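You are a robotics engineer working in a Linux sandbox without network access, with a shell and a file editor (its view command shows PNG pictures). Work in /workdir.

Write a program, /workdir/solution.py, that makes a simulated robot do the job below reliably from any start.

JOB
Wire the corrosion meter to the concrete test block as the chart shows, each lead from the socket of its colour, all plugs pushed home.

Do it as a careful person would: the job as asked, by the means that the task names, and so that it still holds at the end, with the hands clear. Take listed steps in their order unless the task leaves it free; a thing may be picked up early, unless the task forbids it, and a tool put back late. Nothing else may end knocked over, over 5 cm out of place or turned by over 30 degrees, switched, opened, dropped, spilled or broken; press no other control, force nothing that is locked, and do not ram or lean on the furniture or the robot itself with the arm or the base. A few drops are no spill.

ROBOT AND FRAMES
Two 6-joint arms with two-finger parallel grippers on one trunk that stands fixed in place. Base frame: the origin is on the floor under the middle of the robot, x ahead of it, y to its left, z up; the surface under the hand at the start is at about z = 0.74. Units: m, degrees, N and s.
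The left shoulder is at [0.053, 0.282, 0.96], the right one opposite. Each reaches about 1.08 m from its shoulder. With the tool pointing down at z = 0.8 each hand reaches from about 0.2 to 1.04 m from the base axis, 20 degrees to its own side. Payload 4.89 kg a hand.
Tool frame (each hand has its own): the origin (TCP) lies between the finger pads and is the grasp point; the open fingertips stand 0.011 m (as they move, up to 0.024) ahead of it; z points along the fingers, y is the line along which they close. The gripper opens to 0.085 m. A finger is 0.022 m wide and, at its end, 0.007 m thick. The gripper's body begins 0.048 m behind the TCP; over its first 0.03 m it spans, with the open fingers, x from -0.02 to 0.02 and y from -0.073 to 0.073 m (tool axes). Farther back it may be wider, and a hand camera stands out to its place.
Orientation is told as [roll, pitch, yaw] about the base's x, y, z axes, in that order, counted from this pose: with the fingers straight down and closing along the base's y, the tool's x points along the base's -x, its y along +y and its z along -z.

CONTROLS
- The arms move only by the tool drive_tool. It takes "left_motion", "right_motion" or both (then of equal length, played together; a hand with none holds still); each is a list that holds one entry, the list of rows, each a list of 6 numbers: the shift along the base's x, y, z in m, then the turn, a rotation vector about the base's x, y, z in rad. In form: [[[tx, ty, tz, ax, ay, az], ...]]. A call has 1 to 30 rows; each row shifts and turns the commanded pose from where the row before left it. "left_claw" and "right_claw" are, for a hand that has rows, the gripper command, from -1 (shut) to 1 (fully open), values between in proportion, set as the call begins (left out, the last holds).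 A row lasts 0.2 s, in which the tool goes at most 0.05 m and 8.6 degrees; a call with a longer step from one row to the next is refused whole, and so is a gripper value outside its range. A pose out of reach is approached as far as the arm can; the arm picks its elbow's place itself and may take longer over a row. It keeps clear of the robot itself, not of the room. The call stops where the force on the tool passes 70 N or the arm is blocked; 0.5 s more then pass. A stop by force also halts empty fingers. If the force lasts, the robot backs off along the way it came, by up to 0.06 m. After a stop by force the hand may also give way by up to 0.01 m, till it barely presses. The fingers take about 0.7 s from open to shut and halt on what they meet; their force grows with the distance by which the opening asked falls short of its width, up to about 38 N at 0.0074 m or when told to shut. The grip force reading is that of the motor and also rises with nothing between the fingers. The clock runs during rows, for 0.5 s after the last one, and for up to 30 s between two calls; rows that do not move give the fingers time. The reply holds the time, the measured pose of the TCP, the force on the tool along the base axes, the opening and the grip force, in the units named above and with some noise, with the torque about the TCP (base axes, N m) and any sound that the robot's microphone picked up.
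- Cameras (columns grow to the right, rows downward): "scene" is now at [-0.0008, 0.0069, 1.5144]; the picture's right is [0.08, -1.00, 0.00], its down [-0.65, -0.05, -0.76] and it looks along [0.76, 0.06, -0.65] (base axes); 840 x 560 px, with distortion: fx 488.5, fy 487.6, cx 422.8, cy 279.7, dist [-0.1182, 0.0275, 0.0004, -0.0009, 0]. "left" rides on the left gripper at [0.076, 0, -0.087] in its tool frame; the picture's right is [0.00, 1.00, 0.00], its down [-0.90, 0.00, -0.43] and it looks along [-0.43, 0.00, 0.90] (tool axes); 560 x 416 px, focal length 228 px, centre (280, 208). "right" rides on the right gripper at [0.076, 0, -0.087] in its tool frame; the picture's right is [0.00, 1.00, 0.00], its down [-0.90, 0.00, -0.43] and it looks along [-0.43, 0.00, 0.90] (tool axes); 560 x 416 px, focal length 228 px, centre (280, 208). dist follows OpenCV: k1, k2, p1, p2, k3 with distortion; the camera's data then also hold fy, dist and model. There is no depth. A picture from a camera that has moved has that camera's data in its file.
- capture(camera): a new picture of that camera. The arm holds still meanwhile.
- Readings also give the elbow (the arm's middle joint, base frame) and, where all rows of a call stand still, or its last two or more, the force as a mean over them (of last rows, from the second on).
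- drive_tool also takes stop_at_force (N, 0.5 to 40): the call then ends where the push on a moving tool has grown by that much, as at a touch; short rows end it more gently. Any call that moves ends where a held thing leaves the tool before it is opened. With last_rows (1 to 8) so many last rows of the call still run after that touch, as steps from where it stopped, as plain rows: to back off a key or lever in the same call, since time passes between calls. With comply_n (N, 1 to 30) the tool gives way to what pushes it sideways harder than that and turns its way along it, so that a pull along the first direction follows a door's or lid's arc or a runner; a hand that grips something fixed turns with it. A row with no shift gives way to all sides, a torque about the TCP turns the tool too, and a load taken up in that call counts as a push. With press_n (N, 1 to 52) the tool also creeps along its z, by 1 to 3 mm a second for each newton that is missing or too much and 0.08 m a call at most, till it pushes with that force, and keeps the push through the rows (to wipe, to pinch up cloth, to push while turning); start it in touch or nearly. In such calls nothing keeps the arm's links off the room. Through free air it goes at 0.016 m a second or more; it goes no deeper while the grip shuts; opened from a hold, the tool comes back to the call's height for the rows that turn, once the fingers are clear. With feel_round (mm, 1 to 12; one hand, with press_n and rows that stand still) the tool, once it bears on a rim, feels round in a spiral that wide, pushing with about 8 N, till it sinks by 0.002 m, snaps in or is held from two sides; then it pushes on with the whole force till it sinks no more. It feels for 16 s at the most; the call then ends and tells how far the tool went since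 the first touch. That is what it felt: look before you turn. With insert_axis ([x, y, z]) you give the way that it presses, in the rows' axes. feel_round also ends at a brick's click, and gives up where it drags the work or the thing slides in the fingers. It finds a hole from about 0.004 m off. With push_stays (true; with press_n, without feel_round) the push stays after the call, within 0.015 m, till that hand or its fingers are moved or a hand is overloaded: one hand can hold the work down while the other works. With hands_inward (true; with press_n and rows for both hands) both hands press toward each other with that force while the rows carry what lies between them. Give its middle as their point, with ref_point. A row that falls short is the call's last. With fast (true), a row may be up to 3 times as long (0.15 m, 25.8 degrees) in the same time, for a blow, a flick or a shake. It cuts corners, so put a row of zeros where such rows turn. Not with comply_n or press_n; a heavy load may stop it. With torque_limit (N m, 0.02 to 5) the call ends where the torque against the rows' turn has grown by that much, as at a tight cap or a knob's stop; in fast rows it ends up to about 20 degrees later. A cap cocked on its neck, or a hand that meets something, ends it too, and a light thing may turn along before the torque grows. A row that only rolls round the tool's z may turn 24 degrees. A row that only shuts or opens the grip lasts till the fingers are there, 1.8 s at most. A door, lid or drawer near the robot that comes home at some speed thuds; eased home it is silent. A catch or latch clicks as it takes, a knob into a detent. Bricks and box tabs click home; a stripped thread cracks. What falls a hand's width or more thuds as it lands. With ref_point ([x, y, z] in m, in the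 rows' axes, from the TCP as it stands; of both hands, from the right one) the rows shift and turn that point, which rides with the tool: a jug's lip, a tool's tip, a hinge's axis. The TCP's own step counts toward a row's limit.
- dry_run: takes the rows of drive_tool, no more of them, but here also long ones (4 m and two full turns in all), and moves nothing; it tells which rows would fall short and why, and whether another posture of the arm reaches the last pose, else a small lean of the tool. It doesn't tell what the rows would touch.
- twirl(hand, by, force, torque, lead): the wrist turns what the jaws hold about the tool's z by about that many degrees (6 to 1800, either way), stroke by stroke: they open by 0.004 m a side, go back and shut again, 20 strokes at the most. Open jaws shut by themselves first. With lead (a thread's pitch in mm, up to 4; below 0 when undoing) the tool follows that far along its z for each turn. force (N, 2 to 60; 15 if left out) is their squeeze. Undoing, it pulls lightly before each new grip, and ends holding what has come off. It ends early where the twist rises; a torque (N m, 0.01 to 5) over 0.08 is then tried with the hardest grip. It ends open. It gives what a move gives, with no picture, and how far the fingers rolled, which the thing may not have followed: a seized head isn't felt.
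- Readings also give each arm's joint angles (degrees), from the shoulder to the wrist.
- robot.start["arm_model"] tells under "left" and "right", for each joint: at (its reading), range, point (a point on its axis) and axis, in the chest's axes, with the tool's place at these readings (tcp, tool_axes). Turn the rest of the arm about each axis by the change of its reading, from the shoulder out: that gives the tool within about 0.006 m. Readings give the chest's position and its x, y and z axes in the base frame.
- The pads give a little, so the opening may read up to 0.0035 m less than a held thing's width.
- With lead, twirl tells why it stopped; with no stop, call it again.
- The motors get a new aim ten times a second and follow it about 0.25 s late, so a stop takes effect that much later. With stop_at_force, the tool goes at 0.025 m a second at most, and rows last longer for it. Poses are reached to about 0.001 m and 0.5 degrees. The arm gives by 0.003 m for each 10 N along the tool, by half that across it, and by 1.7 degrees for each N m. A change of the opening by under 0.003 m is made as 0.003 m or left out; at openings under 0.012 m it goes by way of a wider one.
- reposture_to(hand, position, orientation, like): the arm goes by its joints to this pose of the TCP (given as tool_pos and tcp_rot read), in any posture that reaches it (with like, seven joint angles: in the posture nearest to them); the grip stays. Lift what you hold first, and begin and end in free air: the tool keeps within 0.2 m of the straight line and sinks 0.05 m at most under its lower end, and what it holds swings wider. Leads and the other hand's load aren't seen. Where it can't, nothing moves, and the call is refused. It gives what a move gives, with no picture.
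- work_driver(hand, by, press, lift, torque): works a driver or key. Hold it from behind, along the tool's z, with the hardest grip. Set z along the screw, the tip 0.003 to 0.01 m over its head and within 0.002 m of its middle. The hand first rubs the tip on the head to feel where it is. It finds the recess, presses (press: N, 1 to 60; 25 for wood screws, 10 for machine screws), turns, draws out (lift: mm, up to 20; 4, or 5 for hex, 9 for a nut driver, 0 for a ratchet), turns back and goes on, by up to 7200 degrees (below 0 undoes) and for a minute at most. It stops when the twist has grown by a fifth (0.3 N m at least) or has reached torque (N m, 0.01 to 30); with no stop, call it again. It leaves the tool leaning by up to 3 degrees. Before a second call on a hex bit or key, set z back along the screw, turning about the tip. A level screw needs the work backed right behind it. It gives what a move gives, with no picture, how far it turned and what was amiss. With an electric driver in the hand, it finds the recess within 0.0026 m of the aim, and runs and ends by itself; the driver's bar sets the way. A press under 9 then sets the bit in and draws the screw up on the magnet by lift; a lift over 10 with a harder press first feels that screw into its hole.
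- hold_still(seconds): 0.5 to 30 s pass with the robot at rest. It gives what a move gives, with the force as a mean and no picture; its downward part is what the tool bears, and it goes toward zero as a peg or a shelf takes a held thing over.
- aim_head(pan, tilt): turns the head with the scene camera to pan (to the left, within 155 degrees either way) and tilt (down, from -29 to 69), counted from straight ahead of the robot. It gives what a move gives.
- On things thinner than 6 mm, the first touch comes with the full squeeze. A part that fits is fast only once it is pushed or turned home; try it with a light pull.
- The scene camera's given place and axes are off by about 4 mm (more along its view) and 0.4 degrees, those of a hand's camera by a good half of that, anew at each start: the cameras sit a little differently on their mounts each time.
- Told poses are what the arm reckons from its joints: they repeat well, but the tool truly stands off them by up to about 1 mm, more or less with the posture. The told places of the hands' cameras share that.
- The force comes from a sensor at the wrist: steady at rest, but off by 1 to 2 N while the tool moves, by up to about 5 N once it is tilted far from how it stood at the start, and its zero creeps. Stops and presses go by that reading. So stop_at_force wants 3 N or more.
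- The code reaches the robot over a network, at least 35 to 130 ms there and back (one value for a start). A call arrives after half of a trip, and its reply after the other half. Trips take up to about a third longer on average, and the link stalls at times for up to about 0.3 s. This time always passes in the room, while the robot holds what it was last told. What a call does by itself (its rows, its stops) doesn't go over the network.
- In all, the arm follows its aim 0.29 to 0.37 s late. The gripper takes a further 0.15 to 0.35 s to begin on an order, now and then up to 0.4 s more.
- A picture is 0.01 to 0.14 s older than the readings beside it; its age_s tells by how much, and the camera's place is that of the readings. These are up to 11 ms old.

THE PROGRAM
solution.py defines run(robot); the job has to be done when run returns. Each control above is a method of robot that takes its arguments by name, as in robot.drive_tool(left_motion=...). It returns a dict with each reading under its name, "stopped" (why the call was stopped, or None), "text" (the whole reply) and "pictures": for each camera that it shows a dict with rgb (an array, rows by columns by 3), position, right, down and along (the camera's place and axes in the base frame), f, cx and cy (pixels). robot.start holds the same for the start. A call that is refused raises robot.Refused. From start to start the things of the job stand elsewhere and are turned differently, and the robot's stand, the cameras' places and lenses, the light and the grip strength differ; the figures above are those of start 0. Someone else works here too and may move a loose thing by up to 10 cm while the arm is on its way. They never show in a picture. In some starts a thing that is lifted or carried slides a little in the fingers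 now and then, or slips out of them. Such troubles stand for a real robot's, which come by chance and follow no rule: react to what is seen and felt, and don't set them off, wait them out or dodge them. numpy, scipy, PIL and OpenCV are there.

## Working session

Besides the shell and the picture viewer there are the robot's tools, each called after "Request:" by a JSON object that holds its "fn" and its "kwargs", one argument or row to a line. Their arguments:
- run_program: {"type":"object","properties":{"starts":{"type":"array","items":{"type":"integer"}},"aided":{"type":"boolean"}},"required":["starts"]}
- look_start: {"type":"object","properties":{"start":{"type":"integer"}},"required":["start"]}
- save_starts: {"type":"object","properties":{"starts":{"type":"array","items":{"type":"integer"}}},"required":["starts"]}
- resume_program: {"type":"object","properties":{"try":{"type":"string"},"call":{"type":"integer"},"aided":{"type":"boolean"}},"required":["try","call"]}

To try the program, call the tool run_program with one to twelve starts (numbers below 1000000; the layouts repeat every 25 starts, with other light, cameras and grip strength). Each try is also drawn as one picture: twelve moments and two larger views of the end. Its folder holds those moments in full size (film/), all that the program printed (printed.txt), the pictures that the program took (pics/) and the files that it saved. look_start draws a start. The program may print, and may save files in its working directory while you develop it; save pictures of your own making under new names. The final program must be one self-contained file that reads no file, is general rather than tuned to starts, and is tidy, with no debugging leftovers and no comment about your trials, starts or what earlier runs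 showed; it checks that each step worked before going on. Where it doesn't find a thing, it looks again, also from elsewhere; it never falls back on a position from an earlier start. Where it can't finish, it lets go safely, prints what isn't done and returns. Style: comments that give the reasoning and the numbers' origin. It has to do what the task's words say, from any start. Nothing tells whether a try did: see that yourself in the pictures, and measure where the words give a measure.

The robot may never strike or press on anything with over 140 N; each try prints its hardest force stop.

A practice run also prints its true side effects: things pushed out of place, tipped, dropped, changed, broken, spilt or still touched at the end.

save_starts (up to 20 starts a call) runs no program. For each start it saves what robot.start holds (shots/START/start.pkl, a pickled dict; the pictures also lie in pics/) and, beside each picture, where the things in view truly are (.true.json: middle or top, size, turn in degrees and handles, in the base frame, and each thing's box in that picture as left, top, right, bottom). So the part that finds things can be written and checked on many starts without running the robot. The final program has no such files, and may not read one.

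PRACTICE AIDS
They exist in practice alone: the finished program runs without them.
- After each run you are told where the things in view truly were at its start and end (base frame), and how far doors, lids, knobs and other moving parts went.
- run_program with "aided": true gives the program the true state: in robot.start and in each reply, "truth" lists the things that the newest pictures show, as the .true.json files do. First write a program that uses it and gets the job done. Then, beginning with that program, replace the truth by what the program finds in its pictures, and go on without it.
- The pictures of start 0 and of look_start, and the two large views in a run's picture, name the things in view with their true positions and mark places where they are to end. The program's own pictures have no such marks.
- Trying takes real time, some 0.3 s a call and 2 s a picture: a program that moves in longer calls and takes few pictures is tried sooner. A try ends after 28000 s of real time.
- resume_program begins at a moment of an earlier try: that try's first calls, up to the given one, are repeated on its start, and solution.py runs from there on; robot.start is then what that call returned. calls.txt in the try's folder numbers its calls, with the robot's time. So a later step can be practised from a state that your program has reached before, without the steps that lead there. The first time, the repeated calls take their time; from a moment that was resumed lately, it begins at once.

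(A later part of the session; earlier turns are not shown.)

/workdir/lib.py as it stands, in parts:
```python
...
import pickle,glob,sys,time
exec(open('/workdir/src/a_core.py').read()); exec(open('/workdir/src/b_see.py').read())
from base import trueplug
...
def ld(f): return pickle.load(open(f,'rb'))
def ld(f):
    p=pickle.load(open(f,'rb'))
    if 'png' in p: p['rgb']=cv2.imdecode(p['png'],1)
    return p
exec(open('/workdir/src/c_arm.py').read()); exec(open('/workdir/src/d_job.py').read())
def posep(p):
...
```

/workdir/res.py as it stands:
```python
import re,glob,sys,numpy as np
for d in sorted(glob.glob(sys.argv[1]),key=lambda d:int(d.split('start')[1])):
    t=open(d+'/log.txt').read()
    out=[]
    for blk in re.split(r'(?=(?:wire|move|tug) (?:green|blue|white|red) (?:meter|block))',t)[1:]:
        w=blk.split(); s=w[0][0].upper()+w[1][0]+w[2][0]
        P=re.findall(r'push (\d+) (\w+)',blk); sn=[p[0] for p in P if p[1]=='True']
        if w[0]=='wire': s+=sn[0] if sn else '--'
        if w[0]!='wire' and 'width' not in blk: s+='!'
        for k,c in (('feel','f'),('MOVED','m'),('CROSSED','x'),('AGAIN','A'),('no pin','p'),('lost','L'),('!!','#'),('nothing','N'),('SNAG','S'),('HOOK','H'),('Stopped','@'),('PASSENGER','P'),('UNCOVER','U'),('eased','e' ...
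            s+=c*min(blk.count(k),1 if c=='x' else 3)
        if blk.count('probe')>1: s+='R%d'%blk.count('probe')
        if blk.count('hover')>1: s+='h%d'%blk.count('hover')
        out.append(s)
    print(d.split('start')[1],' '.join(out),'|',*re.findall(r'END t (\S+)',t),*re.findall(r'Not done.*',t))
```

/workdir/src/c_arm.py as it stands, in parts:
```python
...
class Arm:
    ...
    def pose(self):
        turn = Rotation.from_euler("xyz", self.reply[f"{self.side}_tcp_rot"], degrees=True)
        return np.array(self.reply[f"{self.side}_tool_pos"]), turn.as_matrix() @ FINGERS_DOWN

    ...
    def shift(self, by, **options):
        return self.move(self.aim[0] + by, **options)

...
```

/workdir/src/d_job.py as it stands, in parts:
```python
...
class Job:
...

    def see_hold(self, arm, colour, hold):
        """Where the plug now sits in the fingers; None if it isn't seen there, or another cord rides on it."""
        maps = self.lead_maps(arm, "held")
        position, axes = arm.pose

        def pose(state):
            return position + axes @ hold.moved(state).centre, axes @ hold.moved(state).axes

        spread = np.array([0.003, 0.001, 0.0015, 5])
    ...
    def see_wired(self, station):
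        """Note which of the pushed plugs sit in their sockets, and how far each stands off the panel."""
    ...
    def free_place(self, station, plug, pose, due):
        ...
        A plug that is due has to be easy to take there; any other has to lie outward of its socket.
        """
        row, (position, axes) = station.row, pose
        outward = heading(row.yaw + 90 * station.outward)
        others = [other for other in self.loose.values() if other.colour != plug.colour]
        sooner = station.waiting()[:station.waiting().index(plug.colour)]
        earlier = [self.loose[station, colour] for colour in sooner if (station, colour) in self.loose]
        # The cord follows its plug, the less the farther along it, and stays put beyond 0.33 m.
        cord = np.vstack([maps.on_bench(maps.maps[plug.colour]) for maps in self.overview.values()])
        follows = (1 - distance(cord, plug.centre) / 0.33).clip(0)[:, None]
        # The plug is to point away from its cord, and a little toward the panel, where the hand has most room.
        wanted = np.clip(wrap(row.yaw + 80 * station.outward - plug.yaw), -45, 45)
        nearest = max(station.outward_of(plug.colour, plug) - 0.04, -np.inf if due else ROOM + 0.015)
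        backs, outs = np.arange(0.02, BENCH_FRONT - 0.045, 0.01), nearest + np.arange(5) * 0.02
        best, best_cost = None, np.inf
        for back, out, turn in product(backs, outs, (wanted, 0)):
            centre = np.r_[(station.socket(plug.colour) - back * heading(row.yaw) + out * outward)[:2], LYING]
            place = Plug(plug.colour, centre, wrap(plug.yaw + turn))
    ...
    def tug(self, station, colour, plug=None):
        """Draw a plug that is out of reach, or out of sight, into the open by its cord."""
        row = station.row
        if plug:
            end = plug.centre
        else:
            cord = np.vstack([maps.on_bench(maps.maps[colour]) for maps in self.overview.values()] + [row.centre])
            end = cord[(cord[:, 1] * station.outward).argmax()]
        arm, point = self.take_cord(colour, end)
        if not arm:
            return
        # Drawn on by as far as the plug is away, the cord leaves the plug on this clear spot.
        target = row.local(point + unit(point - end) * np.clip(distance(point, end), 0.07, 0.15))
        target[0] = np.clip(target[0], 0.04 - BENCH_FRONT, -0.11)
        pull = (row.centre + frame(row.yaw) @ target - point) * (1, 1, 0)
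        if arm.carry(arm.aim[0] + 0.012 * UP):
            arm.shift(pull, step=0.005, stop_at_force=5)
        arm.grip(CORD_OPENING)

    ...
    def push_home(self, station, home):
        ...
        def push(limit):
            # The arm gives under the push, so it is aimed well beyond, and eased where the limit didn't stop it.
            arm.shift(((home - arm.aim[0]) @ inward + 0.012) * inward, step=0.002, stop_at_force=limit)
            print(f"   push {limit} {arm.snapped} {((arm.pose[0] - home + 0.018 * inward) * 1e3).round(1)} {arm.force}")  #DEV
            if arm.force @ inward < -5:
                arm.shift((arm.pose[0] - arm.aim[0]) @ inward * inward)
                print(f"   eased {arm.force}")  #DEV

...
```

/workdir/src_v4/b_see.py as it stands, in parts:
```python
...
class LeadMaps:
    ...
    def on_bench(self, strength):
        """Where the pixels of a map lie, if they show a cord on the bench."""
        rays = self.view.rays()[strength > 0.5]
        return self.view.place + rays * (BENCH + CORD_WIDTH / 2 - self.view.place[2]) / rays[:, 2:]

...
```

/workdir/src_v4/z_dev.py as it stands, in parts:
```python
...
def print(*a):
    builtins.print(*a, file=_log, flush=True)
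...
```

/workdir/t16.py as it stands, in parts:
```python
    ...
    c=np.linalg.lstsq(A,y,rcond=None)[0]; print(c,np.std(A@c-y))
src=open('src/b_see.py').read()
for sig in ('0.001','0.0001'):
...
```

Request:
{"fn": "run_program", "kwargs": {
  "starts": [11006,11014,11002,11008,11021,11011,11007,11003,11000,11001,11004,11009],
  "aided": true
}}

```text
start 11006: the program ran to its end; ended at 715 s after 303 calls; force stops 0; side effects: none; picture: runs/018_start11006/film.png
truly, at the start (base frame, m): meter lead middle [0.7, -0.168, 0.742]; banana plug middle [0.662, 0.123, 0.746], turned 92.0 degrees; banana plug middle [0.739, -0.458, 0.746], turned 79.0 degrees; meter lead middle [0.775, -0.059, 0.742]; banana plug middle [0.771, 0.233, 0.746], turned 8.0 degrees; banana plug middle [0.774, -0.348, 0.746], turned 166.0 degrees; meter lead middle [0.612, -0.113, 0.742]; banana plug middle [0.624, 0.18, 0.746], turned 64.0 degrees; banana plug middle [0.601, -0.406, 0.746], turned 92.0 degrees; meter lead middle [0.766, -0.155, 0.743]; banana plug middle [0.724, 0.134, 0.746], turned 19.0 degrees; banana plug middle [0.81, -0.444, 0.746], turned 176.0 degrees
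truly, at the end (base frame, m): meter lead middle [0.702, -0.055, 0.759]; banana plug middle [0.808, 0.16, 0.79], turned 94.0 degrees; banana plug middle [0.808, -0.26, 0.79], turned 113.0 degrees; meter lead middle [0.705, -0.098, 0.757]; banana plug middle [0.808, 0.11, 0.79], turned -10.0 degrees; banana plug middle [0.808, -0.31, 0.79], turned -119.0 degrees; meter lead middle [0.662, -0.058, 0.76]; banana plug middle [0.808, 0.06, 0.79], turned 69.0 degrees; banana plug middle [0.808, -0.16, 0.79], turned 139.0 degrees; meter lead middle [0.666, -0.124, 0.759]; banana plug middle [0.808, 0.01, 0.79], turned 65.0 degrees; banana plug middle [0.808, -0.21, 0.79], turned -163.0 degrees; guard rod middle [0.876, 0.471, 0.818], turned 90.0 degrees
END t 714.6 [4, 4]

start 11014: the program ran to its end; ended at 715 s after 306 calls; force stops 0; side effects: none; picture: runs/018_start11014/film.png
truly, at the start (base frame, m): meter lead middle [0.723, 0.061, 0.742]; banana plug middle [0.746, 0.353, 0.746], turned 80.0 degrees; banana plug middle [0.7, -0.231, 0.746], turned 67.0 degrees; meter lead middle [0.802, 0.005, 0.743]; banana plug middle [0.801, 0.295, 0.746], turned -143.0 degrees; banana plug middle [0.816, -0.284, 0.749], turned 1.0 degrees; meter lead middle [0.656, 0.084, 0.742]; banana plug middle [0.649, 0.377, 0.746], turned 68.0 degrees; banana plug middle [0.664, -0.209, 0.746], turned 95.0 degrees; meter lead middle [0.787, -0.08, 0.744]; banana plug middle [0.785, 0.208, 0.746], turned -27.0 degrees; banana plug middle [0.811, -0.37, 0.746], turned 135.0 degrees
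truly, at the end (base frame, m): meter lead middle [0.748, 0.001, 0.761]; banana plug middle [0.857, 0.211, 0.79], turned 52.0 degrees; banana plug middle [0.858, -0.209, 0.79], turned -104.0 degrees; meter lead middle [0.752, -0.047, 0.759]; banana plug middle [0.857, 0.161, 0.79], turned 61.0 degrees; banana plug middle [0.858, -0.259, 0.79], turned 152.0 degrees; meter lead middle [0.711, 0.0, 0.759]; banana plug middle [0.857, 0.111, 0.79], turned -47.0 degrees; banana plug middle [0.858, -0.109, 0.79], turned -120.0 degrees; meter lead middle [0.755, -0.1, 0.759]; banana plug middle [0.857, 0.061, 0.79], turned 78.0 degrees; banana plug middle [0.858, -0.159, 0.79], turned 151.0 degrees; spool spacer middle [0.719, 0.542, 0.747], turned 90.0 degrees; guard rod middle [0.925, 0.523, 0.818], turned 90.0 degrees
END t 714.6 [4, 4]

start 11002: the program ran to its end; ended at 755 s after 324 calls; force stops 0; side effects: none; picture: runs/018_start11002/film.png
truly, at the start (base frame, m): meter lead middle [0.815, 0.071, 0.743]; banana plug middle [0.78, 0.359, 0.746], turned -142.0 degrees; banana plug middle [0.861, -0.215, 0.746], turned -34.0 degrees; meter lead middle [0.827, -0.034, 0.743]; banana plug middle [0.803, 0.256, 0.749], turned -166.0 degrees; banana plug middle [0.842, -0.325, 0.746], turned 6.0 degrees; meter lead middle [0.685, 0.114, 0.742]; banana plug middle [0.696, 0.407, 0.746], turned 64.0 degrees; banana plug middle [0.675, -0.179, 0.746], turned 92.0 degrees; meter lead middle [0.77, -0.022, 0.742]; banana plug middle [0.734, 0.268, 0.746], turned 73.0 degrees; banana plug middle [0.806, -0.313, 0.746], turned 133.0 degrees; spool spacer middle [0.719, 0.542, 0.747], turned 90.0 degrees; guard rod middle [0.925, 0.523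, 0.818], turned 90.0 degrees
truly, at the end (base frame, m): meter lead middle [0.759, 0.009, 0.756]; banana plug middle [0.857, 0.211, 0.79], turned -64.0 degrees; banana plug middle [0.858, -0.209, 0.79], turned -96.0 degrees; meter lead middle [0.752, -0.05, 0.758]; banana plug middle [0.857, 0.161, 0.79], turned 80.0 degrees; banana plug middle [0.858, -0.259, 0.79], turned -152.0 degrees; meter lead middle [0.712, 0.011, 0.759]; banana plug middle [0.857, 0.111, 0.79], turned 74.0 degrees; banana plug middle [0.858, -0.109, 0.79], turned 129.0 degrees; meter lead middle [0.714, -0.049, 0.759]; banana plug middle [0.857, 0.061, 0.79], turned 61.0 degrees; banana plug middle [0.858, -0.159, 0.79], turned 111.0 degrees; spool spacer middle [0.719, 0.542, 0.747], turned 90.0 degrees; guard rod middle [0.925, 0.523, 0.818], turned 90.0 degrees
END t 755.2 [4, 4]

start 11008: the program ran to its end; ended at 710 s after 308 calls; force stops 0; side effects: none; picture: runs/018_start11008/film.png
truly, at the start (base frame, m): meter lead middle [0.654, -0.039, 0.743]; banana plug middle [0.644, 0.25, 0.746], turned 174.0 degrees; banana plug middle [0.667, -0.329, 0.746], turned -5.0 degrees; meter lead middle [0.767, -0.173, 0.742]; banana plug middle [0.784, 0.119, 0.746], turned 57.0 degrees; banana plug middle [0.75, -0.466, 0.746], turned 82.0 degrees; meter lead middle [0.637, -0.134, 0.743]; banana plug middle [0.651, 0.154, 0.75], turned 9.0 degrees; banana plug middle [0.634, -0.424, 0.746], turned -91.0 degrees; meter lead middle [0.742, -0.005, 0.742]; banana plug middle [0.758, 0.288, 0.746], turned 63.0 degrees; banana plug middle [0.725, -0.297, 0.746], turned 123.0 degrees; spool spacer middle [0.67, 0.441, 0.747], turned 90.0 degrees
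truly, at the end (base frame, m): meter lead middle [0.702, -0.1, 0.76]; banana plug middle [0.808, 0.11, 0.79], turned 108.0 degrees; banana plug middle [0.808, -0.31, 0.79], turned 121.0 degrees; meter lead middle [0.712, -0.168, 0.757]; banana plug middle [0.808, 0.06, 0.79], turned 42.0 degrees; banana plug middle [0.808, -0.36, 0.79], turned -177.0 degrees; meter lead middle [0.669, -0.12, 0.757]; banana plug middle [0.808, 0.01, 0.79], turned -79.0 degrees; banana plug middle [0.808, -0.21, 0.79], turned -140.0 degrees; meter lead middle [0.665, -0.125, 0.762]; banana plug middle [0.808, -0.04, 0.79], turned 72.0 degrees; banana plug middle [0.808, -0.26, 0.79], turned -107.0 degrees; guard rod middle [0.876, 0.422, 0.818], turned 90.0 degrees
END t 709.7 [4, 4]

start 11021: the program ran to its end; ended at 722 s after 303 calls; force stops 0; side effects: none; picture: runs/018_start11021/film.png
truly, at the start (base frame, m): meter lead middle [0.704, 0.048, 0.742]; banana plug middle [0.735, 0.34, 0.746], turned 127.0 degrees; banana plug middle [0.672, -0.243, 0.746], turned 68.0 degrees; meter lead middle [0.779, 0.006, 0.742]; banana plug middle [0.778, 0.299, 0.746], turned 59.0 degrees; banana plug middle [0.78, -0.287, 0.746], turned 84.0 degrees; meter lead middle [0.641, -0.1, 0.742]; banana plug middle [0.646, 0.193, 0.746], turned 70.0 degrees; banana plug middle [0.637, -0.393, 0.746], turned 92.0 degrees; meter lead middle [0.744, -0.143, 0.743]; banana plug middle [0.663, 0.134, 0.747], turned -59.0 degrees; banana plug middle [0.788, -0.433, 0.746], turned 174.0 degrees; guard rod middle [0.876, 0.472, 0.818], turned 90.0 degrees; spool spacer middle [0.67, 0.491, 0.747], turned 90.0 degrees
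truly, at the end (base frame, m): meter lead middle [0.704, -0.052, 0.757]; banana plug middle [0.808, 0.16, 0.79], turned 76.0 degrees; banana plug middle [0.808, -0.26, 0.79], turned 101.0 degrees; meter lead middle [0.704, -0.095, 0.758]; banana plug middle [0.808, 0.11, 0.79], turned 76.0 degrees; banana plug middle [0.808, -0.31, 0.79], turned -152.0 degrees; meter lead middle [0.662, -0.054, 0.76]; banana plug middle [0.808, 0.06, 0.79], turned 17.0 degrees; banana plug middle [0.808, -0.16, 0.79], turned 119.0 degrees; meter lead middle [0.664, -0.114, 0.759]; banana plug middle [0.808, 0.01, 0.79], turned 49.0 degrees; banana plug middle [0.808, -0.21, 0.79], turned 96.0 degrees; guard rod middle [0.876, 0.472, 0.818], turned 90.0 degrees
END t 721.8 [4, 4]

start 11011: the program ran to its end; ended at 751 s after 308 calls; force stops 0; side effects: none; picture: runs/018_start11011/film.png
truly, at the start (base frame, m): meter lead middle [0.683, -0.079, 0.742]; banana plug middle [0.727, 0.208, 0.746], turned 50.0 degrees; banana plug middle [0.68, -0.371, 0.746], turned 73.0 degrees; meter lead middle [0.785, 0.069, 0.742]; banana plug middle [0.77, 0.362, 0.746], turned 68.0 degrees; banana plug middle [0.801, -0.223, 0.746], turned 81.0 degrees; meter lead middle [0.649, 0.009, 0.742]; banana plug middle [0.668, 0.301, 0.746], turned 58.0 degrees; banana plug middle [0.632, -0.284, 0.746], turned 87.0 degrees; meter lead middle [0.763, -0.133, 0.743]; banana plug middle [0.809, 0.156, 0.747], turned -108.0 degrees; banana plug middle [0.745, -0.426, 0.746], turned 105.0 degrees
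truly, at the end (base frame, m): meter lead middle [0.701, -0.054, 0.759]; banana plug middle [0.808, 0.16, 0.79], turned -90.0 degrees; banana plug middle [0.808, -0.26, 0.79], turned 94.0 degrees; meter lead middle [0.704, -0.095, 0.758]; banana plug middle [0.808, 0.11, 0.79], turned -30.0 degrees; banana plug middle [0.808, -0.31, 0.79], turned 90.0 degrees; meter lead middle [0.661, -0.051, 0.76]; banana plug middle [0.808, 0.06, 0.79], turned -63.0 degrees; banana plug middle [0.808, -0.16, 0.79], turned 119.0 degrees; meter lead middle [0.668, -0.11, 0.761]; banana plug middle [0.808, 0.01, 0.79], turned 81.0 degrees; banana plug middle [0.808, -0.21, 0.79], turned -101.0 degrees; spool spacer middle [0.67, 0.491, 0.747], turned 90.0 degrees; guard rod middle [0.876, 0.472, 0.818], turned 90.0 degrees
END t 751.2 [4, 4]

start 11007: the program ran to its end; ended at 714 s after 303 calls; force stops 0; side effects: none; picture: runs/018_start11007/film.png
truly, at the start (base frame, m): meter lead middle [0.66, -0.025, 0.742]; banana plug middle [0.657, 0.265, 0.746], turned -55.0 degrees; banana plug middle [0.657, -0.316, 0.746], turned -23.0 degrees; meter lead middle [0.793, -0.03, 0.742]; banana plug middle [0.805, 0.263, 0.746], turned 58.0 degrees; banana plug middle [0.78, -0.322, 0.746], turned 82.0 degrees; meter lead middle [0.61, -0.194, 0.742]; banana plug middle [0.638, 0.088, 0.746], turned -28.0 degrees; banana plug middle [0.604, -0.482, 0.746], turned 101.0 degrees; meter lead middle [0.725, -0.079, 0.742]; banana plug middle [0.745, 0.213, 0.746], turned 62.0 degrees; banana plug middle [0.705, -0.371, 0.746], turned 122.0 degrees
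truly, at the end (base frame, m): meter lead middle [0.701, -0.101, 0.759]; banana plug middle [0.808, 0.11, 0.79], turned 63.0 degrees; banana plug middle [0.808, -0.31, 0.79], turned -137.0 degrees; meter lead middle [0.704, -0.146, 0.758]; banana plug middle [0.808, 0.06, 0.79], turned 69.0 degrees; banana plug middle [0.808, -0.36, 0.79], turned -143.0 degrees; meter lead middle [0.666, -0.111, 0.76]; banana plug middle [0.808, 0.01, 0.79], turned -37.0 degrees; banana plug middle [0.808, -0.21, 0.79], turned 157.0 degrees; meter lead middle [0.665, -0.122, 0.761]; banana plug middle [0.808, -0.04, 0.79], turned 76.0 degrees; banana plug middle [0.808, -0.26, 0.79], turned 144.0 degrees; spool spacer middle [0.67, 0.441, 0.747], turned 90.0 degrees; guard rod middle [0.876, 0.422, 0.818], turned 90.0 degrees
END t 713.8 [4, 4]

start 11003: the program ran to its end; ended at 751 s after 320 calls; force stops 0; side effects: none; picture: runs/018_start11003/film.png
truly, at the start (base frame, m): meter lead middle [0.639, 0.025, 0.743]; banana plug middle [0.672, 0.315, 0.746], turned 24.0 degrees; banana plug middle [0.604, -0.264, 0.746], turned 175.0 degrees; meter lead middle [0.79, 0.046, 0.744]; banana plug middle [0.812, 0.337, 0.746], turned 3.0 degrees; banana plug middle [0.784, -0.246, 0.749], turned -177.0 degrees; meter lead middle [0.644, -0.096, 0.743]; banana plug middle [0.628, 0.195, 0.746], turned -46.0 degrees; banana plug middle [0.662, -0.388, 0.746], turned 108.0 degrees; meter lead middle [0.788, -0.108, 0.743]; banana plug middle [0.781, 0.182, 0.747], turned -93.0 degrees; banana plug middle [0.802, -0.398, 0.746], turned 2.0 degrees; spool spacer middle [0.67, 0.491, 0.747], turned 90.0 degrees
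truly, at the end (base frame, m): meter lead middle [0.7, -0.05, 0.764]; banana plug middle [0.808, 0.16, 0.79], turned 137.0 degrees; banana plug middle [0.808, -0.26, 0.79], turned 98.0 degrees; meter lead middle [0.702, -0.098, 0.759]; banana plug middle [0.808, 0.11, 0.79], turned 66.0 degrees; banana plug middle [0.808, -0.31, 0.79], turned 115.0 degrees; meter lead middle [0.67, -0.077, 0.757]; banana plug middle [0.808, 0.06, 0.79], turned -49.0 degrees; banana plug middle [0.808, -0.16, 0.79], turned 128.0 degrees; meter lead middle [0.703, -0.102, 0.759]; banana plug middle [0.808, 0.01, 0.79], turned 117.0 degrees; banana plug middle [0.808, -0.21, 0.79], turned 106.0 degrees; spool spacer middle [0.67, 0.491, 0.747], turned 90.0 degrees; guard rod middle [0.876, 0.472, 0.818], turned 90.0 degrees
END t 750.9 [4, 4]

start 11000: the program ran to its end; ended at 681 s after 294 calls; force stops 0; side effects: none; picture: runs/018_start11000/film.png
truly, at the start (base frame, m): meter lead middle [0.687, 0.054, 0.743]; banana plug middle [0.717, 0.343, 0.746], turned 36.0 degrees; banana plug middle [0.657, -0.235, 0.746], turned -177.0 degrees; meter lead middle [0.782, 0.06, 0.742]; banana plug middle [0.818, 0.351, 0.746], turned 54.0 degrees; banana plug middle [0.747, -0.231, 0.746], turned 78.0 degrees; meter lead middle [0.644, -0.151, 0.742]; banana plug middle [0.64, 0.142, 0.746], turned 65.0 degrees; banana plug middle [0.648, -0.444, 0.746], turned 94.0 degrees; meter lead middle [0.702, -0.036, 0.743]; banana plug middle [0.702, 0.256, 0.746], turned -66.0 degrees; banana plug middle [0.723, -0.327, 0.746], turned 146.0 degrees
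truly, at the end (base frame, m): meter lead middle [0.701, -0.05, 0.761]; banana plug middle [0.808, 0.16, 0.79], turned 120.0 degrees; banana plug middle [0.808, -0.26, 0.79], turned 149.0 degrees; meter lead middle [0.708, -0.111, 0.757]; banana plug middle [0.808, 0.11, 0.79], turned 58.0 degrees; banana plug middle [0.808, -0.31, 0.79], turned 154.0 degrees; meter lead middle [0.663, -0.06, 0.761]; banana plug middle [0.808, 0.06, 0.79], turned -18.0 degrees; banana plug middle [0.808, -0.16, 0.79], turned -159.0 degrees; meter lead middle [0.672, -0.075, 0.759]; banana plug middle [0.808, 0.01, 0.79], turned 82.0 degrees; banana plug middle [0.808, -0.21, 0.79], turned 174.0 degrees; spool spacer middle [0.67, 0.491, 0.747], turned 90.0 degrees; guard rod middle [0.876, 0.471, 0.818], turned 90.0 degrees
END t 680.9 [4, 4]

start 11001: the program ran to its end; ended at 729 s after 305 calls; force stops 0; side effects: none; picture: runs/018_start11001/film.png
truly, at the start (base frame, m): meter lead middle [0.677, -0.115, 0.742]; banana plug middle [0.675, 0.178, 0.746], turned 85.0 degrees; banana plug middle [0.679, -0.408, 0.746], turned 71.0 degrees; meter lead middle [0.764, -0.076, 0.742]; banana plug middle [0.774, 0.217, 0.746], turned 59.0 degrees; banana plug middle [0.753, -0.368, 0.746], turned 84.0 degrees; meter lead middle [0.737, 0.058, 0.743]; banana plug middle [0.693, 0.349, 0.746], turned 84.0 degrees; banana plug middle [0.781, -0.232, 0.746], turned -102.0 degrees; meter lead middle [0.615, 0.007, 0.742]; banana plug middle [0.616, 0.3, 0.746], turned 66.0 degrees; banana plug middle [0.615, -0.286, 0.746], turned 126.0 degrees; guard rod middle [0.876, 0.472, 0.818], turned 90.0 degrees; spool spacer middle [0.67, 0.491, 0.747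], turned 90.0 degrees; guard rod middle [0.876, 0.53, 0.818], turned 90.0 degrees; spool spacer middle [0.735, 0.522, 0.747], turned 90.0 degrees
truly, at the end (base frame, m): meter lead middle [0.701, -0.054, 0.759]; banana plug middle [0.808, 0.16, 0.79], turned 72.0 degrees; banana plug middle [0.808, -0.26, 0.79], turned 160.0 degrees; meter lead middle [0.705, -0.096, 0.757]; banana plug middle [0.808, 0.11, 0.79], turned 86.0 degrees; banana plug middle [0.808, -0.31, 0.79], turned 178.0 degrees; meter lead middle [0.667, -0.051, 0.761]; banana plug middle [0.808, 0.06, 0.79], turned 11.0 degrees; banana plug middle [0.808, -0.16, 0.79], turned -180.0 degrees; meter lead middle [0.661, -0.093, 0.762]; banana plug middle [0.808, 0.01, 0.79], turned 83.0 degrees; banana plug middle [0.808, -0.21, 0.79], turned -90.0 degrees; spool spacer middle [0.67, 0.491, 0.747], turned 90.0 degrees; guard rod middle [0.876, 0.472, 0.818], turned 90.0 degrees
END t 729.4 [4, 4]

start 11004: the program ran to its end; ended at 785 s after 339 calls; force stops 0; side effects: none; picture: runs/018_start11004/film.png
truly, at the start (base frame, m): meter lead middle [0.733, 0.007, 0.742]; banana plug middle [0.685, 0.296, 0.746], turned 113.0 degrees; banana plug middle [0.786, -0.282, 0.746], turned 88.0 degrees; meter lead middle [0.76, 0.016, 0.743]; banana plug middle [0.792, 0.302, 0.746], turned -66.0 degrees; banana plug middle [0.738, -0.266, 0.746], turned 180.0 degrees; meter lead middle [0.621, -0.129, 0.742]; banana plug middle [0.614, 0.164, 0.746], turned 67.0 degrees; banana plug middle [0.628, -0.422, 0.746], turned 95.0 degrees; meter lead middle [0.806, -0.159, 0.742]; banana plug middle [0.791, 0.134, 0.746], turned 98.0 degrees; banana plug middle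 [0.823, -0.451, 0.746], turned 158.0 degrees
truly, at the end (base frame, m): meter lead middle [0.704, -0.047, 0.757]; banana plug middle [0.807, 0.16, 0.79], turned 110.0 degrees; banana plug middle [0.808, -0.26, 0.79], turned -119.0 degrees; meter lead middle [0.702, -0.098, 0.758]; banana plug middle [0.808, 0.11, 0.79], turned 65.0 degrees; banana plug middle [0.808, -0.31, 0.79], turned 14.0 degrees; meter lead middle [0.662, -0.061, 0.762]; banana plug middle [0.808, 0.06, 0.79], turned -90.0 degrees; banana plug middle [0.808, -0.16, 0.79], turned 110.0 degrees; meter lead middle [0.663, -0.104, 0.759]; banana plug middle [0.808, 0.01, 0.79], turned 71.0 degrees; banana plug middle [0.808, -0.21, 0.79], turned 164.0 degrees; guard rod middle [0.876, 0.472, 0.818], turned 90.0 degrees
END t 784.5 [4, 4]

start 11009: the program ran to its end; ended at 657 s after 277 calls; force stops 0; side effects: none; picture: runs/018_start11009/film.png
truly, at the start (base frame, m): meter lead middle [0.597, -0.116, 0.742]; banana plug middle [0.597, 0.177, 0.746], turned 83.0 degrees; banana plug middle [0.598, -0.409, 0.746], turned 71.0 degrees; meter lead middle [0.77, -0.102, 0.742]; banana plug middle [0.792, 0.19, 0.746], turned 56.0 degrees; banana plug middle [0.748, -0.395, 0.746], turned 81.0 degrees; meter lead middle [0.662, -0.133, 0.743]; banana plug middle [0.669, 0.159, 0.746], turned 171.0 degrees; banana plug middle [0.656, -0.426, 0.746], turned 17.0 degrees; meter lead middle [0.659, -0.071, 0.742]; banana plug middle [0.634, 0.215, 0.746], turned 46.0 degrees; banana plug middle [0.713, -0.357, 0.746], turned 144.0 degrees
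truly, at the end (base frame, m): meter lead middle [0.699, -0.151, 0.766]; banana plug middle [0.808, 0.06, 0.79], turned -25.0 degrees; banana plug middle [0.808, -0.36, 0.79], turned -118.0 degrees; meter lead middle [0.716, -0.21, 0.756]; banana plug middle [0.808, 0.01, 0.79], turned 74.0 degrees; banana plug middle [0.808, -0.41, 0.79], turned -47.0 degrees; meter lead middle [0.672, -0.15, 0.755]; banana plug middle [0.808, -0.04, 0.79], turned 95.0 degrees; banana plug middle [0.808, -0.26, 0.79], turned 128.0 degrees; meter lead middle [0.677, -0.158, 0.758]; banana plug middle [0.808, -0.09, 0.79], turned 80.0 degrees; banana plug middle [0.808, -0.31, 0.79], turned -109.0 degrees; guard rod middle [0.876, 0.372, 0.818], turned 90.0 degrees
END t 656.6 [4, 4]
```

```bash
cd /workdir && python3 res.py 'runs/018*'
```

```text
11000 Mgb Mbb Wwb20e Wrm28fe Wwm20ee Wrb20ee Wgb20 Mbm Wbm20e Wgm34fe Mbb Wbb20 | 680.9
11001 Mgm Mwb Wwb20 Wrm28f Wwm20 Wrb28fpee Wgb20 Mgm Mbm Wbm34f Wgm20 Mbb Wbb20 | 729.4
11002 Mgb Wwb20 Wrm20 Wwm28 Mrb Wrb20e Mgb Wgb34fe Mbm Wbm34fee Mgm Wgm20e Mbb Wbb28fe | 755.2
11003 Mgb Mbb Wwb20P Mrmx Wrm20e Wwm20ee Mrb Wrb20 Wgb28f Mbm Wbm28fme Wgm28fe Mbb Wbb20 | 750.9
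11004 Mbb Mgbx Wwb20e Mrm Wrm20e Wwm20e Mrb Wrb20ee Mgb Wgb34fee Mbm Wbm20e Wgm28fe Mbb Wbb20e | 784.5
11006 Mgm Mbb Wwb20 Wrm20 Wwm20 Mrb Wrb28fe Wgb28f Mbm Wbm20 Wgm20 Mbb Wbb20 | 714.6
11007 Mgb Mbb Wwb28fe Mrm Wrm20 Wwm20e Wrb20 Wgb20 Mbm Wbm20fe Wgm20 Mbb Wbb20e | 713.8
11008 Mgb Mrb Wwb20e Wrm20 Wwm20 Mrb Wrb20 Wgb20 Mbm Wbm20 Wgm34f Mbb Wbb34fee | 709.7
11009 Mbb Wwb20e Wrm20f Wwm20e Wrb20e Wgb20e Mbm Wbm20e Wgm34fe Mbb Wbb20e | 656.6
11011 Mbb Wwb28fee Mrm Wrm20 Wwm20 Wrb20f Wgb28f Mgm Mbm Wbm20e Wgm20e Mbb Wbb28f | 751.2
11014 Mgb Mbb Wwb20e Wrm20 Wwm20 Mrb Wrb20 Wgb28f Mbm Wbm20 Wgm28fe Mbb Wbb20e | 714.6
11021 Mgb Mbb Wwb20 Wrm20 Wwm20e Mrb Wrb20f Wgb28fe Mbm Wbm20 Wgm20ee Mbb Wbb20e | 721.8
```

View /workdir/runs/018_start11004/film.png

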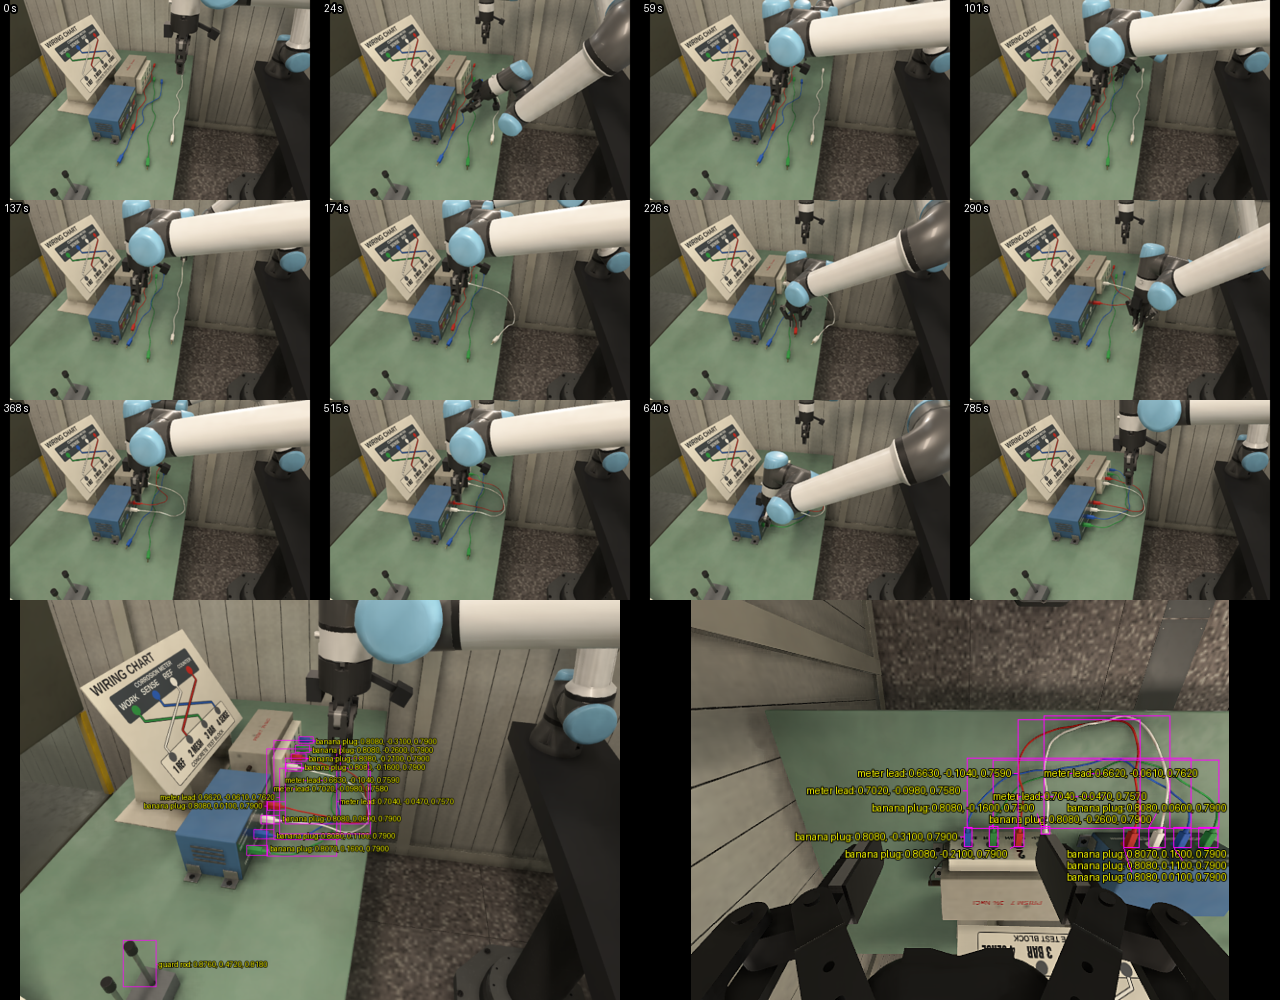

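```bash
cd /workdir && sed -n '/wire green meter/,/move blue block/p' runs/018_start11004/log.txt; tail -12 runs/018_start11004/log.txt; python3 - <<'EOF'
from lib import *
for d in sorted(glob.glob('runs/018*')):
    fs=sorted(glob.glob(d+'/shot*see_wired.pkl'))[-2:]
    xs={}
    for f in fs:
        for x in ld(f)['truth']:
            if x['name']=='banana plug': xs[round(x['centre'][1],2)]=x['centre'][0]
    print(d[-5:],[xs[k] for k in sorted(xs,reverse=True)])
print([x for x in ld(f)['truth'] if x['name']=='banana plug'][0])
EOF
```

```text
[67][68]wire green meter [0.693 0.247] 98 s0.97  out 0.087 of 2
[69]   hover [0.6927 0.2477] 98 s0.99 
   short -0.0006 width 0.0127
[70]   hold [ 0.6  0.4 -0.  -0.3] [ 0.5  0.4  0.2 -0.6] s0.94 
[71]   probe False [6.1 0.  0.2] [-1.5  0.  -0.6]
   feel False [12.6 -0.5  0.7] [-0.2  0.1 -0.2] [0.8, -12.0, 0.2]
   push 20 False [14.  -0.4  0.8] [-1.9  0.2 -1.1]
   push 28 True [17.6 -0.6  1. ] [-4.6 -0.5 -0.2]
   push 34 True [18.1 -0.5  1.1] [-5.3 -0.3  1.3]
   eased [-5.2 -0.1  0.5]
[72]   gap blue [0.  0.1] s0.77
   gap red [-0.   0.3] s0.79
   gap green [0.7 0.2] s0.79
   gap white [0.6 0.1] s0.79
[73][74]move blue block [ 0.741 -0.356] -84 s1.00  out 0.047 of 1
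   gap white [-1.1  0.4] s0.69
   gap green [0.  0.2] s0.75
[82]   gap blue [0.4 0.1] s0.79
   gap red [0.  0.2] s0.79
   gap green [1.  0.3] s0.79
   gap white [0.9 0.1] s0.80
[83]   gap red [-0.5  0.1] s0.77
   gap blue [0.  0.1] s0.78
   gap white [-1.4  0.2] s0.68
   gap green [0.3 0. ] s0.77
All eight plugs are home.
END t 784.5 calls 339 [['blue', 'green', 'red', 'white'], ['blue', 'green', 'red', 'white']]
11000 [0.808, 0.808, 0.808, 0.808, 0.808, 0.808, 0.808, 0.808]
11001 [0.808, 0.808, 0.808, 0.808, 0.808, 0.808, 0.808, 0.808]
11002 [0.857, 0.857, 0.857, 0.857, 0.858, 0.858, 0.858, 0.858]
11003 [0.808, 0.808, 0.808, 0.808, 0.808, 0.808, 0.808, 0.808]
11004 [0.807, 0.808, 0.808, 0.808, 0.808, 0.808, 0.808, 0.808]
11006 [0.808, 0.808, 0.808, 0.808, 0.808, 0.808, 0.808, 0.808]
11007 [0.808, 0.808, 0.808, 0.808, 0.808, 0.808, 0.808, 0.808]
11008 [0.808, 0.808, 0.808, 0.808, 0.808, 0.808, 0.808, 0.808]
11009 [0.808, 0.808, 0.808, 0.808, 0.808, 0.808, 0.808, 0.808]
11011 [0.808, 0.808, 0.808, 0.808, 0.808, 0.808, 0.808, 0.808]
11014 [0.857, 0.857, 0.857, 0.857, 0.858, 0.858, 0.858, 0.858]
11021 [0.808, 0.808, 0.808, 0.808, 0.808, 0.808, 0.808, 0.808]
{'name': 'banana plug', 'centre': [0.808, 0.16, 0.79], 'size': [0.013, 0.013, 0.06], 'yaw': 76.0, 'tilt': 90, 'foot_top_z': [0.783, 0.797]}
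```

```bash
cd /workdir && grep -h -B1 eased runs/018_start1100[024]/log.txt | grep -v '^--' | head -60
```

```text
   push 34 True [19.7  0.3 -0. ] [-6.2  0.3  2. ]
   eased [-5.8  0.2  1.9]
   push 34 True [18.5 -0.4  0.5] [-6.  -0.2  3.6]
   eased [-5.6  0.   2.8]
   push 20 True [19.1 -0.1  0.3] [-5.4 -1.9  1.4]
   eased [-4.8 -1.5  1.1]
   push 34 True [19.5 -0.2  0.4] [-35.1   2.3   6.2]
   eased [-4.7 -1.8  1.2]
   push 20 True [18.7  0.   0.7] [-5.3 -0.6  2.8]
   eased [-5.2 -0.8  2.6]
   push 34 True [19.7  0.1  0.8] [-38.   -3.6   6.9]
   eased [-3.9  0.1  0.7]
   push 34 True [18.5 -0.2  0.2] [-6.4  0.   2.9]
   eased [-6.1  0.2  2.4]
   push 34 True [19.  -0.6  0.8] [-5.7  0.1  3.1]
   eased [-5.5  0.1  2.5]
   push 34 True [18.9  0.4  0.3] [-5.  -1.1  2.3]
   eased [-4.5 -1.2  2.1]
   push 34 True [19.3 -0.6  0.5] [-23.   -1.5   3.9]
   eased [10.4  1.4 -4.1]
   push 34 True [19.1 -0.8  1.1] [-30.6   2.2   3.6]
   eased [ 2.7 -1.3 -3.6]
   push 34 True [19.3 -0.9  1. ] [-30.4   2.8   2.9]
   eased [ 3.1 -1.8 -3.4]
   push 34 True [19.1  0.1  0.1] [-5.8  0.9  2.8]
   eased [-5.4  0.6  2.6]
   push 34 True [20.3 -0.   0.8] [-34.5  -1.1   8.3]
   eased [-5.1  1.7  3.5]
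   push 34 True [19.5  0.4  0.3] [-7.6 -0.1  1.4]
   eased [-6.6  0.   1.2]
   push 34 True [18.4 -0.   0.3] [-6.7  0.8  1.9]
   eased [-6.5  0.6  1.7]
   push 34 True [20.2 -0.1 -0.5] [-33.9   5.2   3.7]
   eased [-5.5  1.6 -2.1]
   push 20 True [18.1  0.2  0.3] [-5.4 -0.5  0.2]
   eased [-5.1 -0.8 -1.9]
   push 34 True [18.6  0.3  0.5] [-6.8 -0.9  1.6]
   eased [-6.1 -0.9  1.1]
   push 28 False [13.4  0.1  1.2] [-5.6 -0.3  0.3]
   eased [-4.8 -0.1 -0.5]
   push 34 True [18.5  0.1  0.7] [-32.2  -1.3   4.8]
   eased [ 5.6  0.  -4. ]
   push 34 True [19.  -0.1  0.2] [-6.   0.4  0.8]
   eased [-5.7  0.4  0.6]
   push 34 True [18.1 -0.5  1.1] [-5.3 -0.3  1.3]
   eased [-5.2 -0.1  0.5]
   push 34 True [18.4  0.4  0.3] [-5.7 -0.6  1.6]
   eased [-6.2 -0.7  1.8]
```

```bash
cd /workdir && python3 - <<'EOF'
import re,glob,numpy as np
for d in sorted(glob.glob('runs/0*')):
    try: t=open(d+'/log.txt').read()
    except: continue
    for blk in re.split(r'(?=(?:wire|move|tug) (?:green|blue|white|red) (?:meter|block))',t)[1:]:
        m=re.match(r'(\w+ \w+ \w+) \[\s*(\S+)\s+(\S+)\s*\]',blk); h=re.search(r'hover \[\s*(\S+)\s+(\S+)\s*\]',blk)
        if m and h:
            e=np.hypot(float(m[2])-float(h[1]),float(m[3])-float(h[2]))
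            if e>0.008: print(d,m[1],round(e,3))
        if 'lost' in blk: print(d,blk[:20],'LOST')
        for s in re.findall(r'SNAG.*',blk): print(d,blk[:16],s)
EOF
```

```text
runs/011_start11 wire blue block 0.008
runs/012_start1011 wire blue block  SNAG [ 2.1  3.6 -2.3] 0.0127
runs/012_start1011 wire blue block  SNAG [-0.2 -0.3 -0.7] 0.0137
runs/012_start4002 wire green block SNAG [-0.8  1.4 -0.3] 0.0131
runs/012_start4002 wire green block SNAG [-0.3  0.3 -0.3] 0.0131
runs/017_start10006 move blue meter  SNAG [ 0.2 -3.5  1.1]
```

```bash
cd /workdir && python3 - <<'EOF'
def sub(path, old, new):
    t=open(path).read()
    assert t.count(old)==1,(path,t.count(old),old)
    open(path,'w').write(t.replace(old,new))
A='src/a_core.py'; B='src/b_see.py'; C='src/c_arm.py'; D='src/d_job.py'
sub(D,'''            # The arm gives under the push, so it is aimed well beyond, and eased where the limit didn't stop it.
''','''            # The hand gives by 0.3 mm a newton, so it is aimed well beyond.
''')
sub(D,'''            if arm.force @ inward < -5:
                arm.shift((arm.pose[0] - arm.aim[0]) @ inward * inward)
''','''            # A stop takes the load off. Otherwise most of it is eased here, as the opened hand would spring forward.
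            load = -arm.force @ inward
            if load > 10:
                arm.shift(-0.00025 * load * inward)
''')
sub(D,'''        cord = np.vstack([maps.on_bench(maps.maps[plug.colour]) for maps in self.overview.values()])
''','''        cord = np.vstack([self.lead_points(plug.colour), plug.centre])
''')
sub(D,'''            cord = np.vstack([maps.on_bench(maps.maps[colour]) for maps in self.overview.values()] + [row.centre])
''','''            cord = np.vstack([self.lead_points(colour), row.centre])
''')
sub(D,'''    def see_hold(self''','''    def lead_points(self, colour):
        return np.vstack([maps.on_bench(maps.maps[colour]) for maps in self.overview.values()])

    def see_hold(self''')
EOF
./build.sh final; awk 'length>120{print FILENAME": "FNR": "length": "$0}' solution.py; python3 -m pyflakes solution.py 2>&1 | head; grep -n "DEV\|VERBOSE\|print(" solution.py
```

```text
1233 solution.py
solution.py: 26: 123: BENCH_TOP = np.array([[0.004 - BENCH_FRONT, -0.8, -SOCKET_HEIGHT - 0.001], [0.1, 0.5, -SOCKET_HEIGHT]])  # from the meter's
solution.py: 43: 121: WIRED_PLUG = np.array([[-0.043, -0.012, -SOCKET_HEIGHT], [0.0, 0.012, 0.008]])  # with the room under it, from its socket
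solution.py: 407: 121:                 plugs.append(Plug(colour, centre, wrap(state[2]), score, self.covering(colour, centre, frame(state[2]))))
solution.py: 685: 128:             for offset, yaw, tilt in (((-0.08, -0.05, 0.09), 35, 40), ((-0.08, 0, 0.07), 0, 50), ((-0.08, 0.05, 0.09), -35, 40),
solution.py: 777: 127:             sightings += [plug for colour in COLOURS if self.open_ends(colour) for plug in maps.lying_plugs(colour, low, high)]
solution.py: 812: 121:                 return np.r_[(maps.view.pixels(centre + MARKS @ turn.T)[:, 1] - rows) / 0.4, (state - sideways) / spread]
solution.py: 853: 127:         return max((sample(maps.others(plug.colour), maps.view.pixels(patch)) > 0.5).mean() for maps in self.overview.values())
python3.13: No module named pyflakes
1231:            print("Stopped:", reason)
1233:    print("Not done: " + "; ".join(undone) if undone else "All eight plugs are home.")
```

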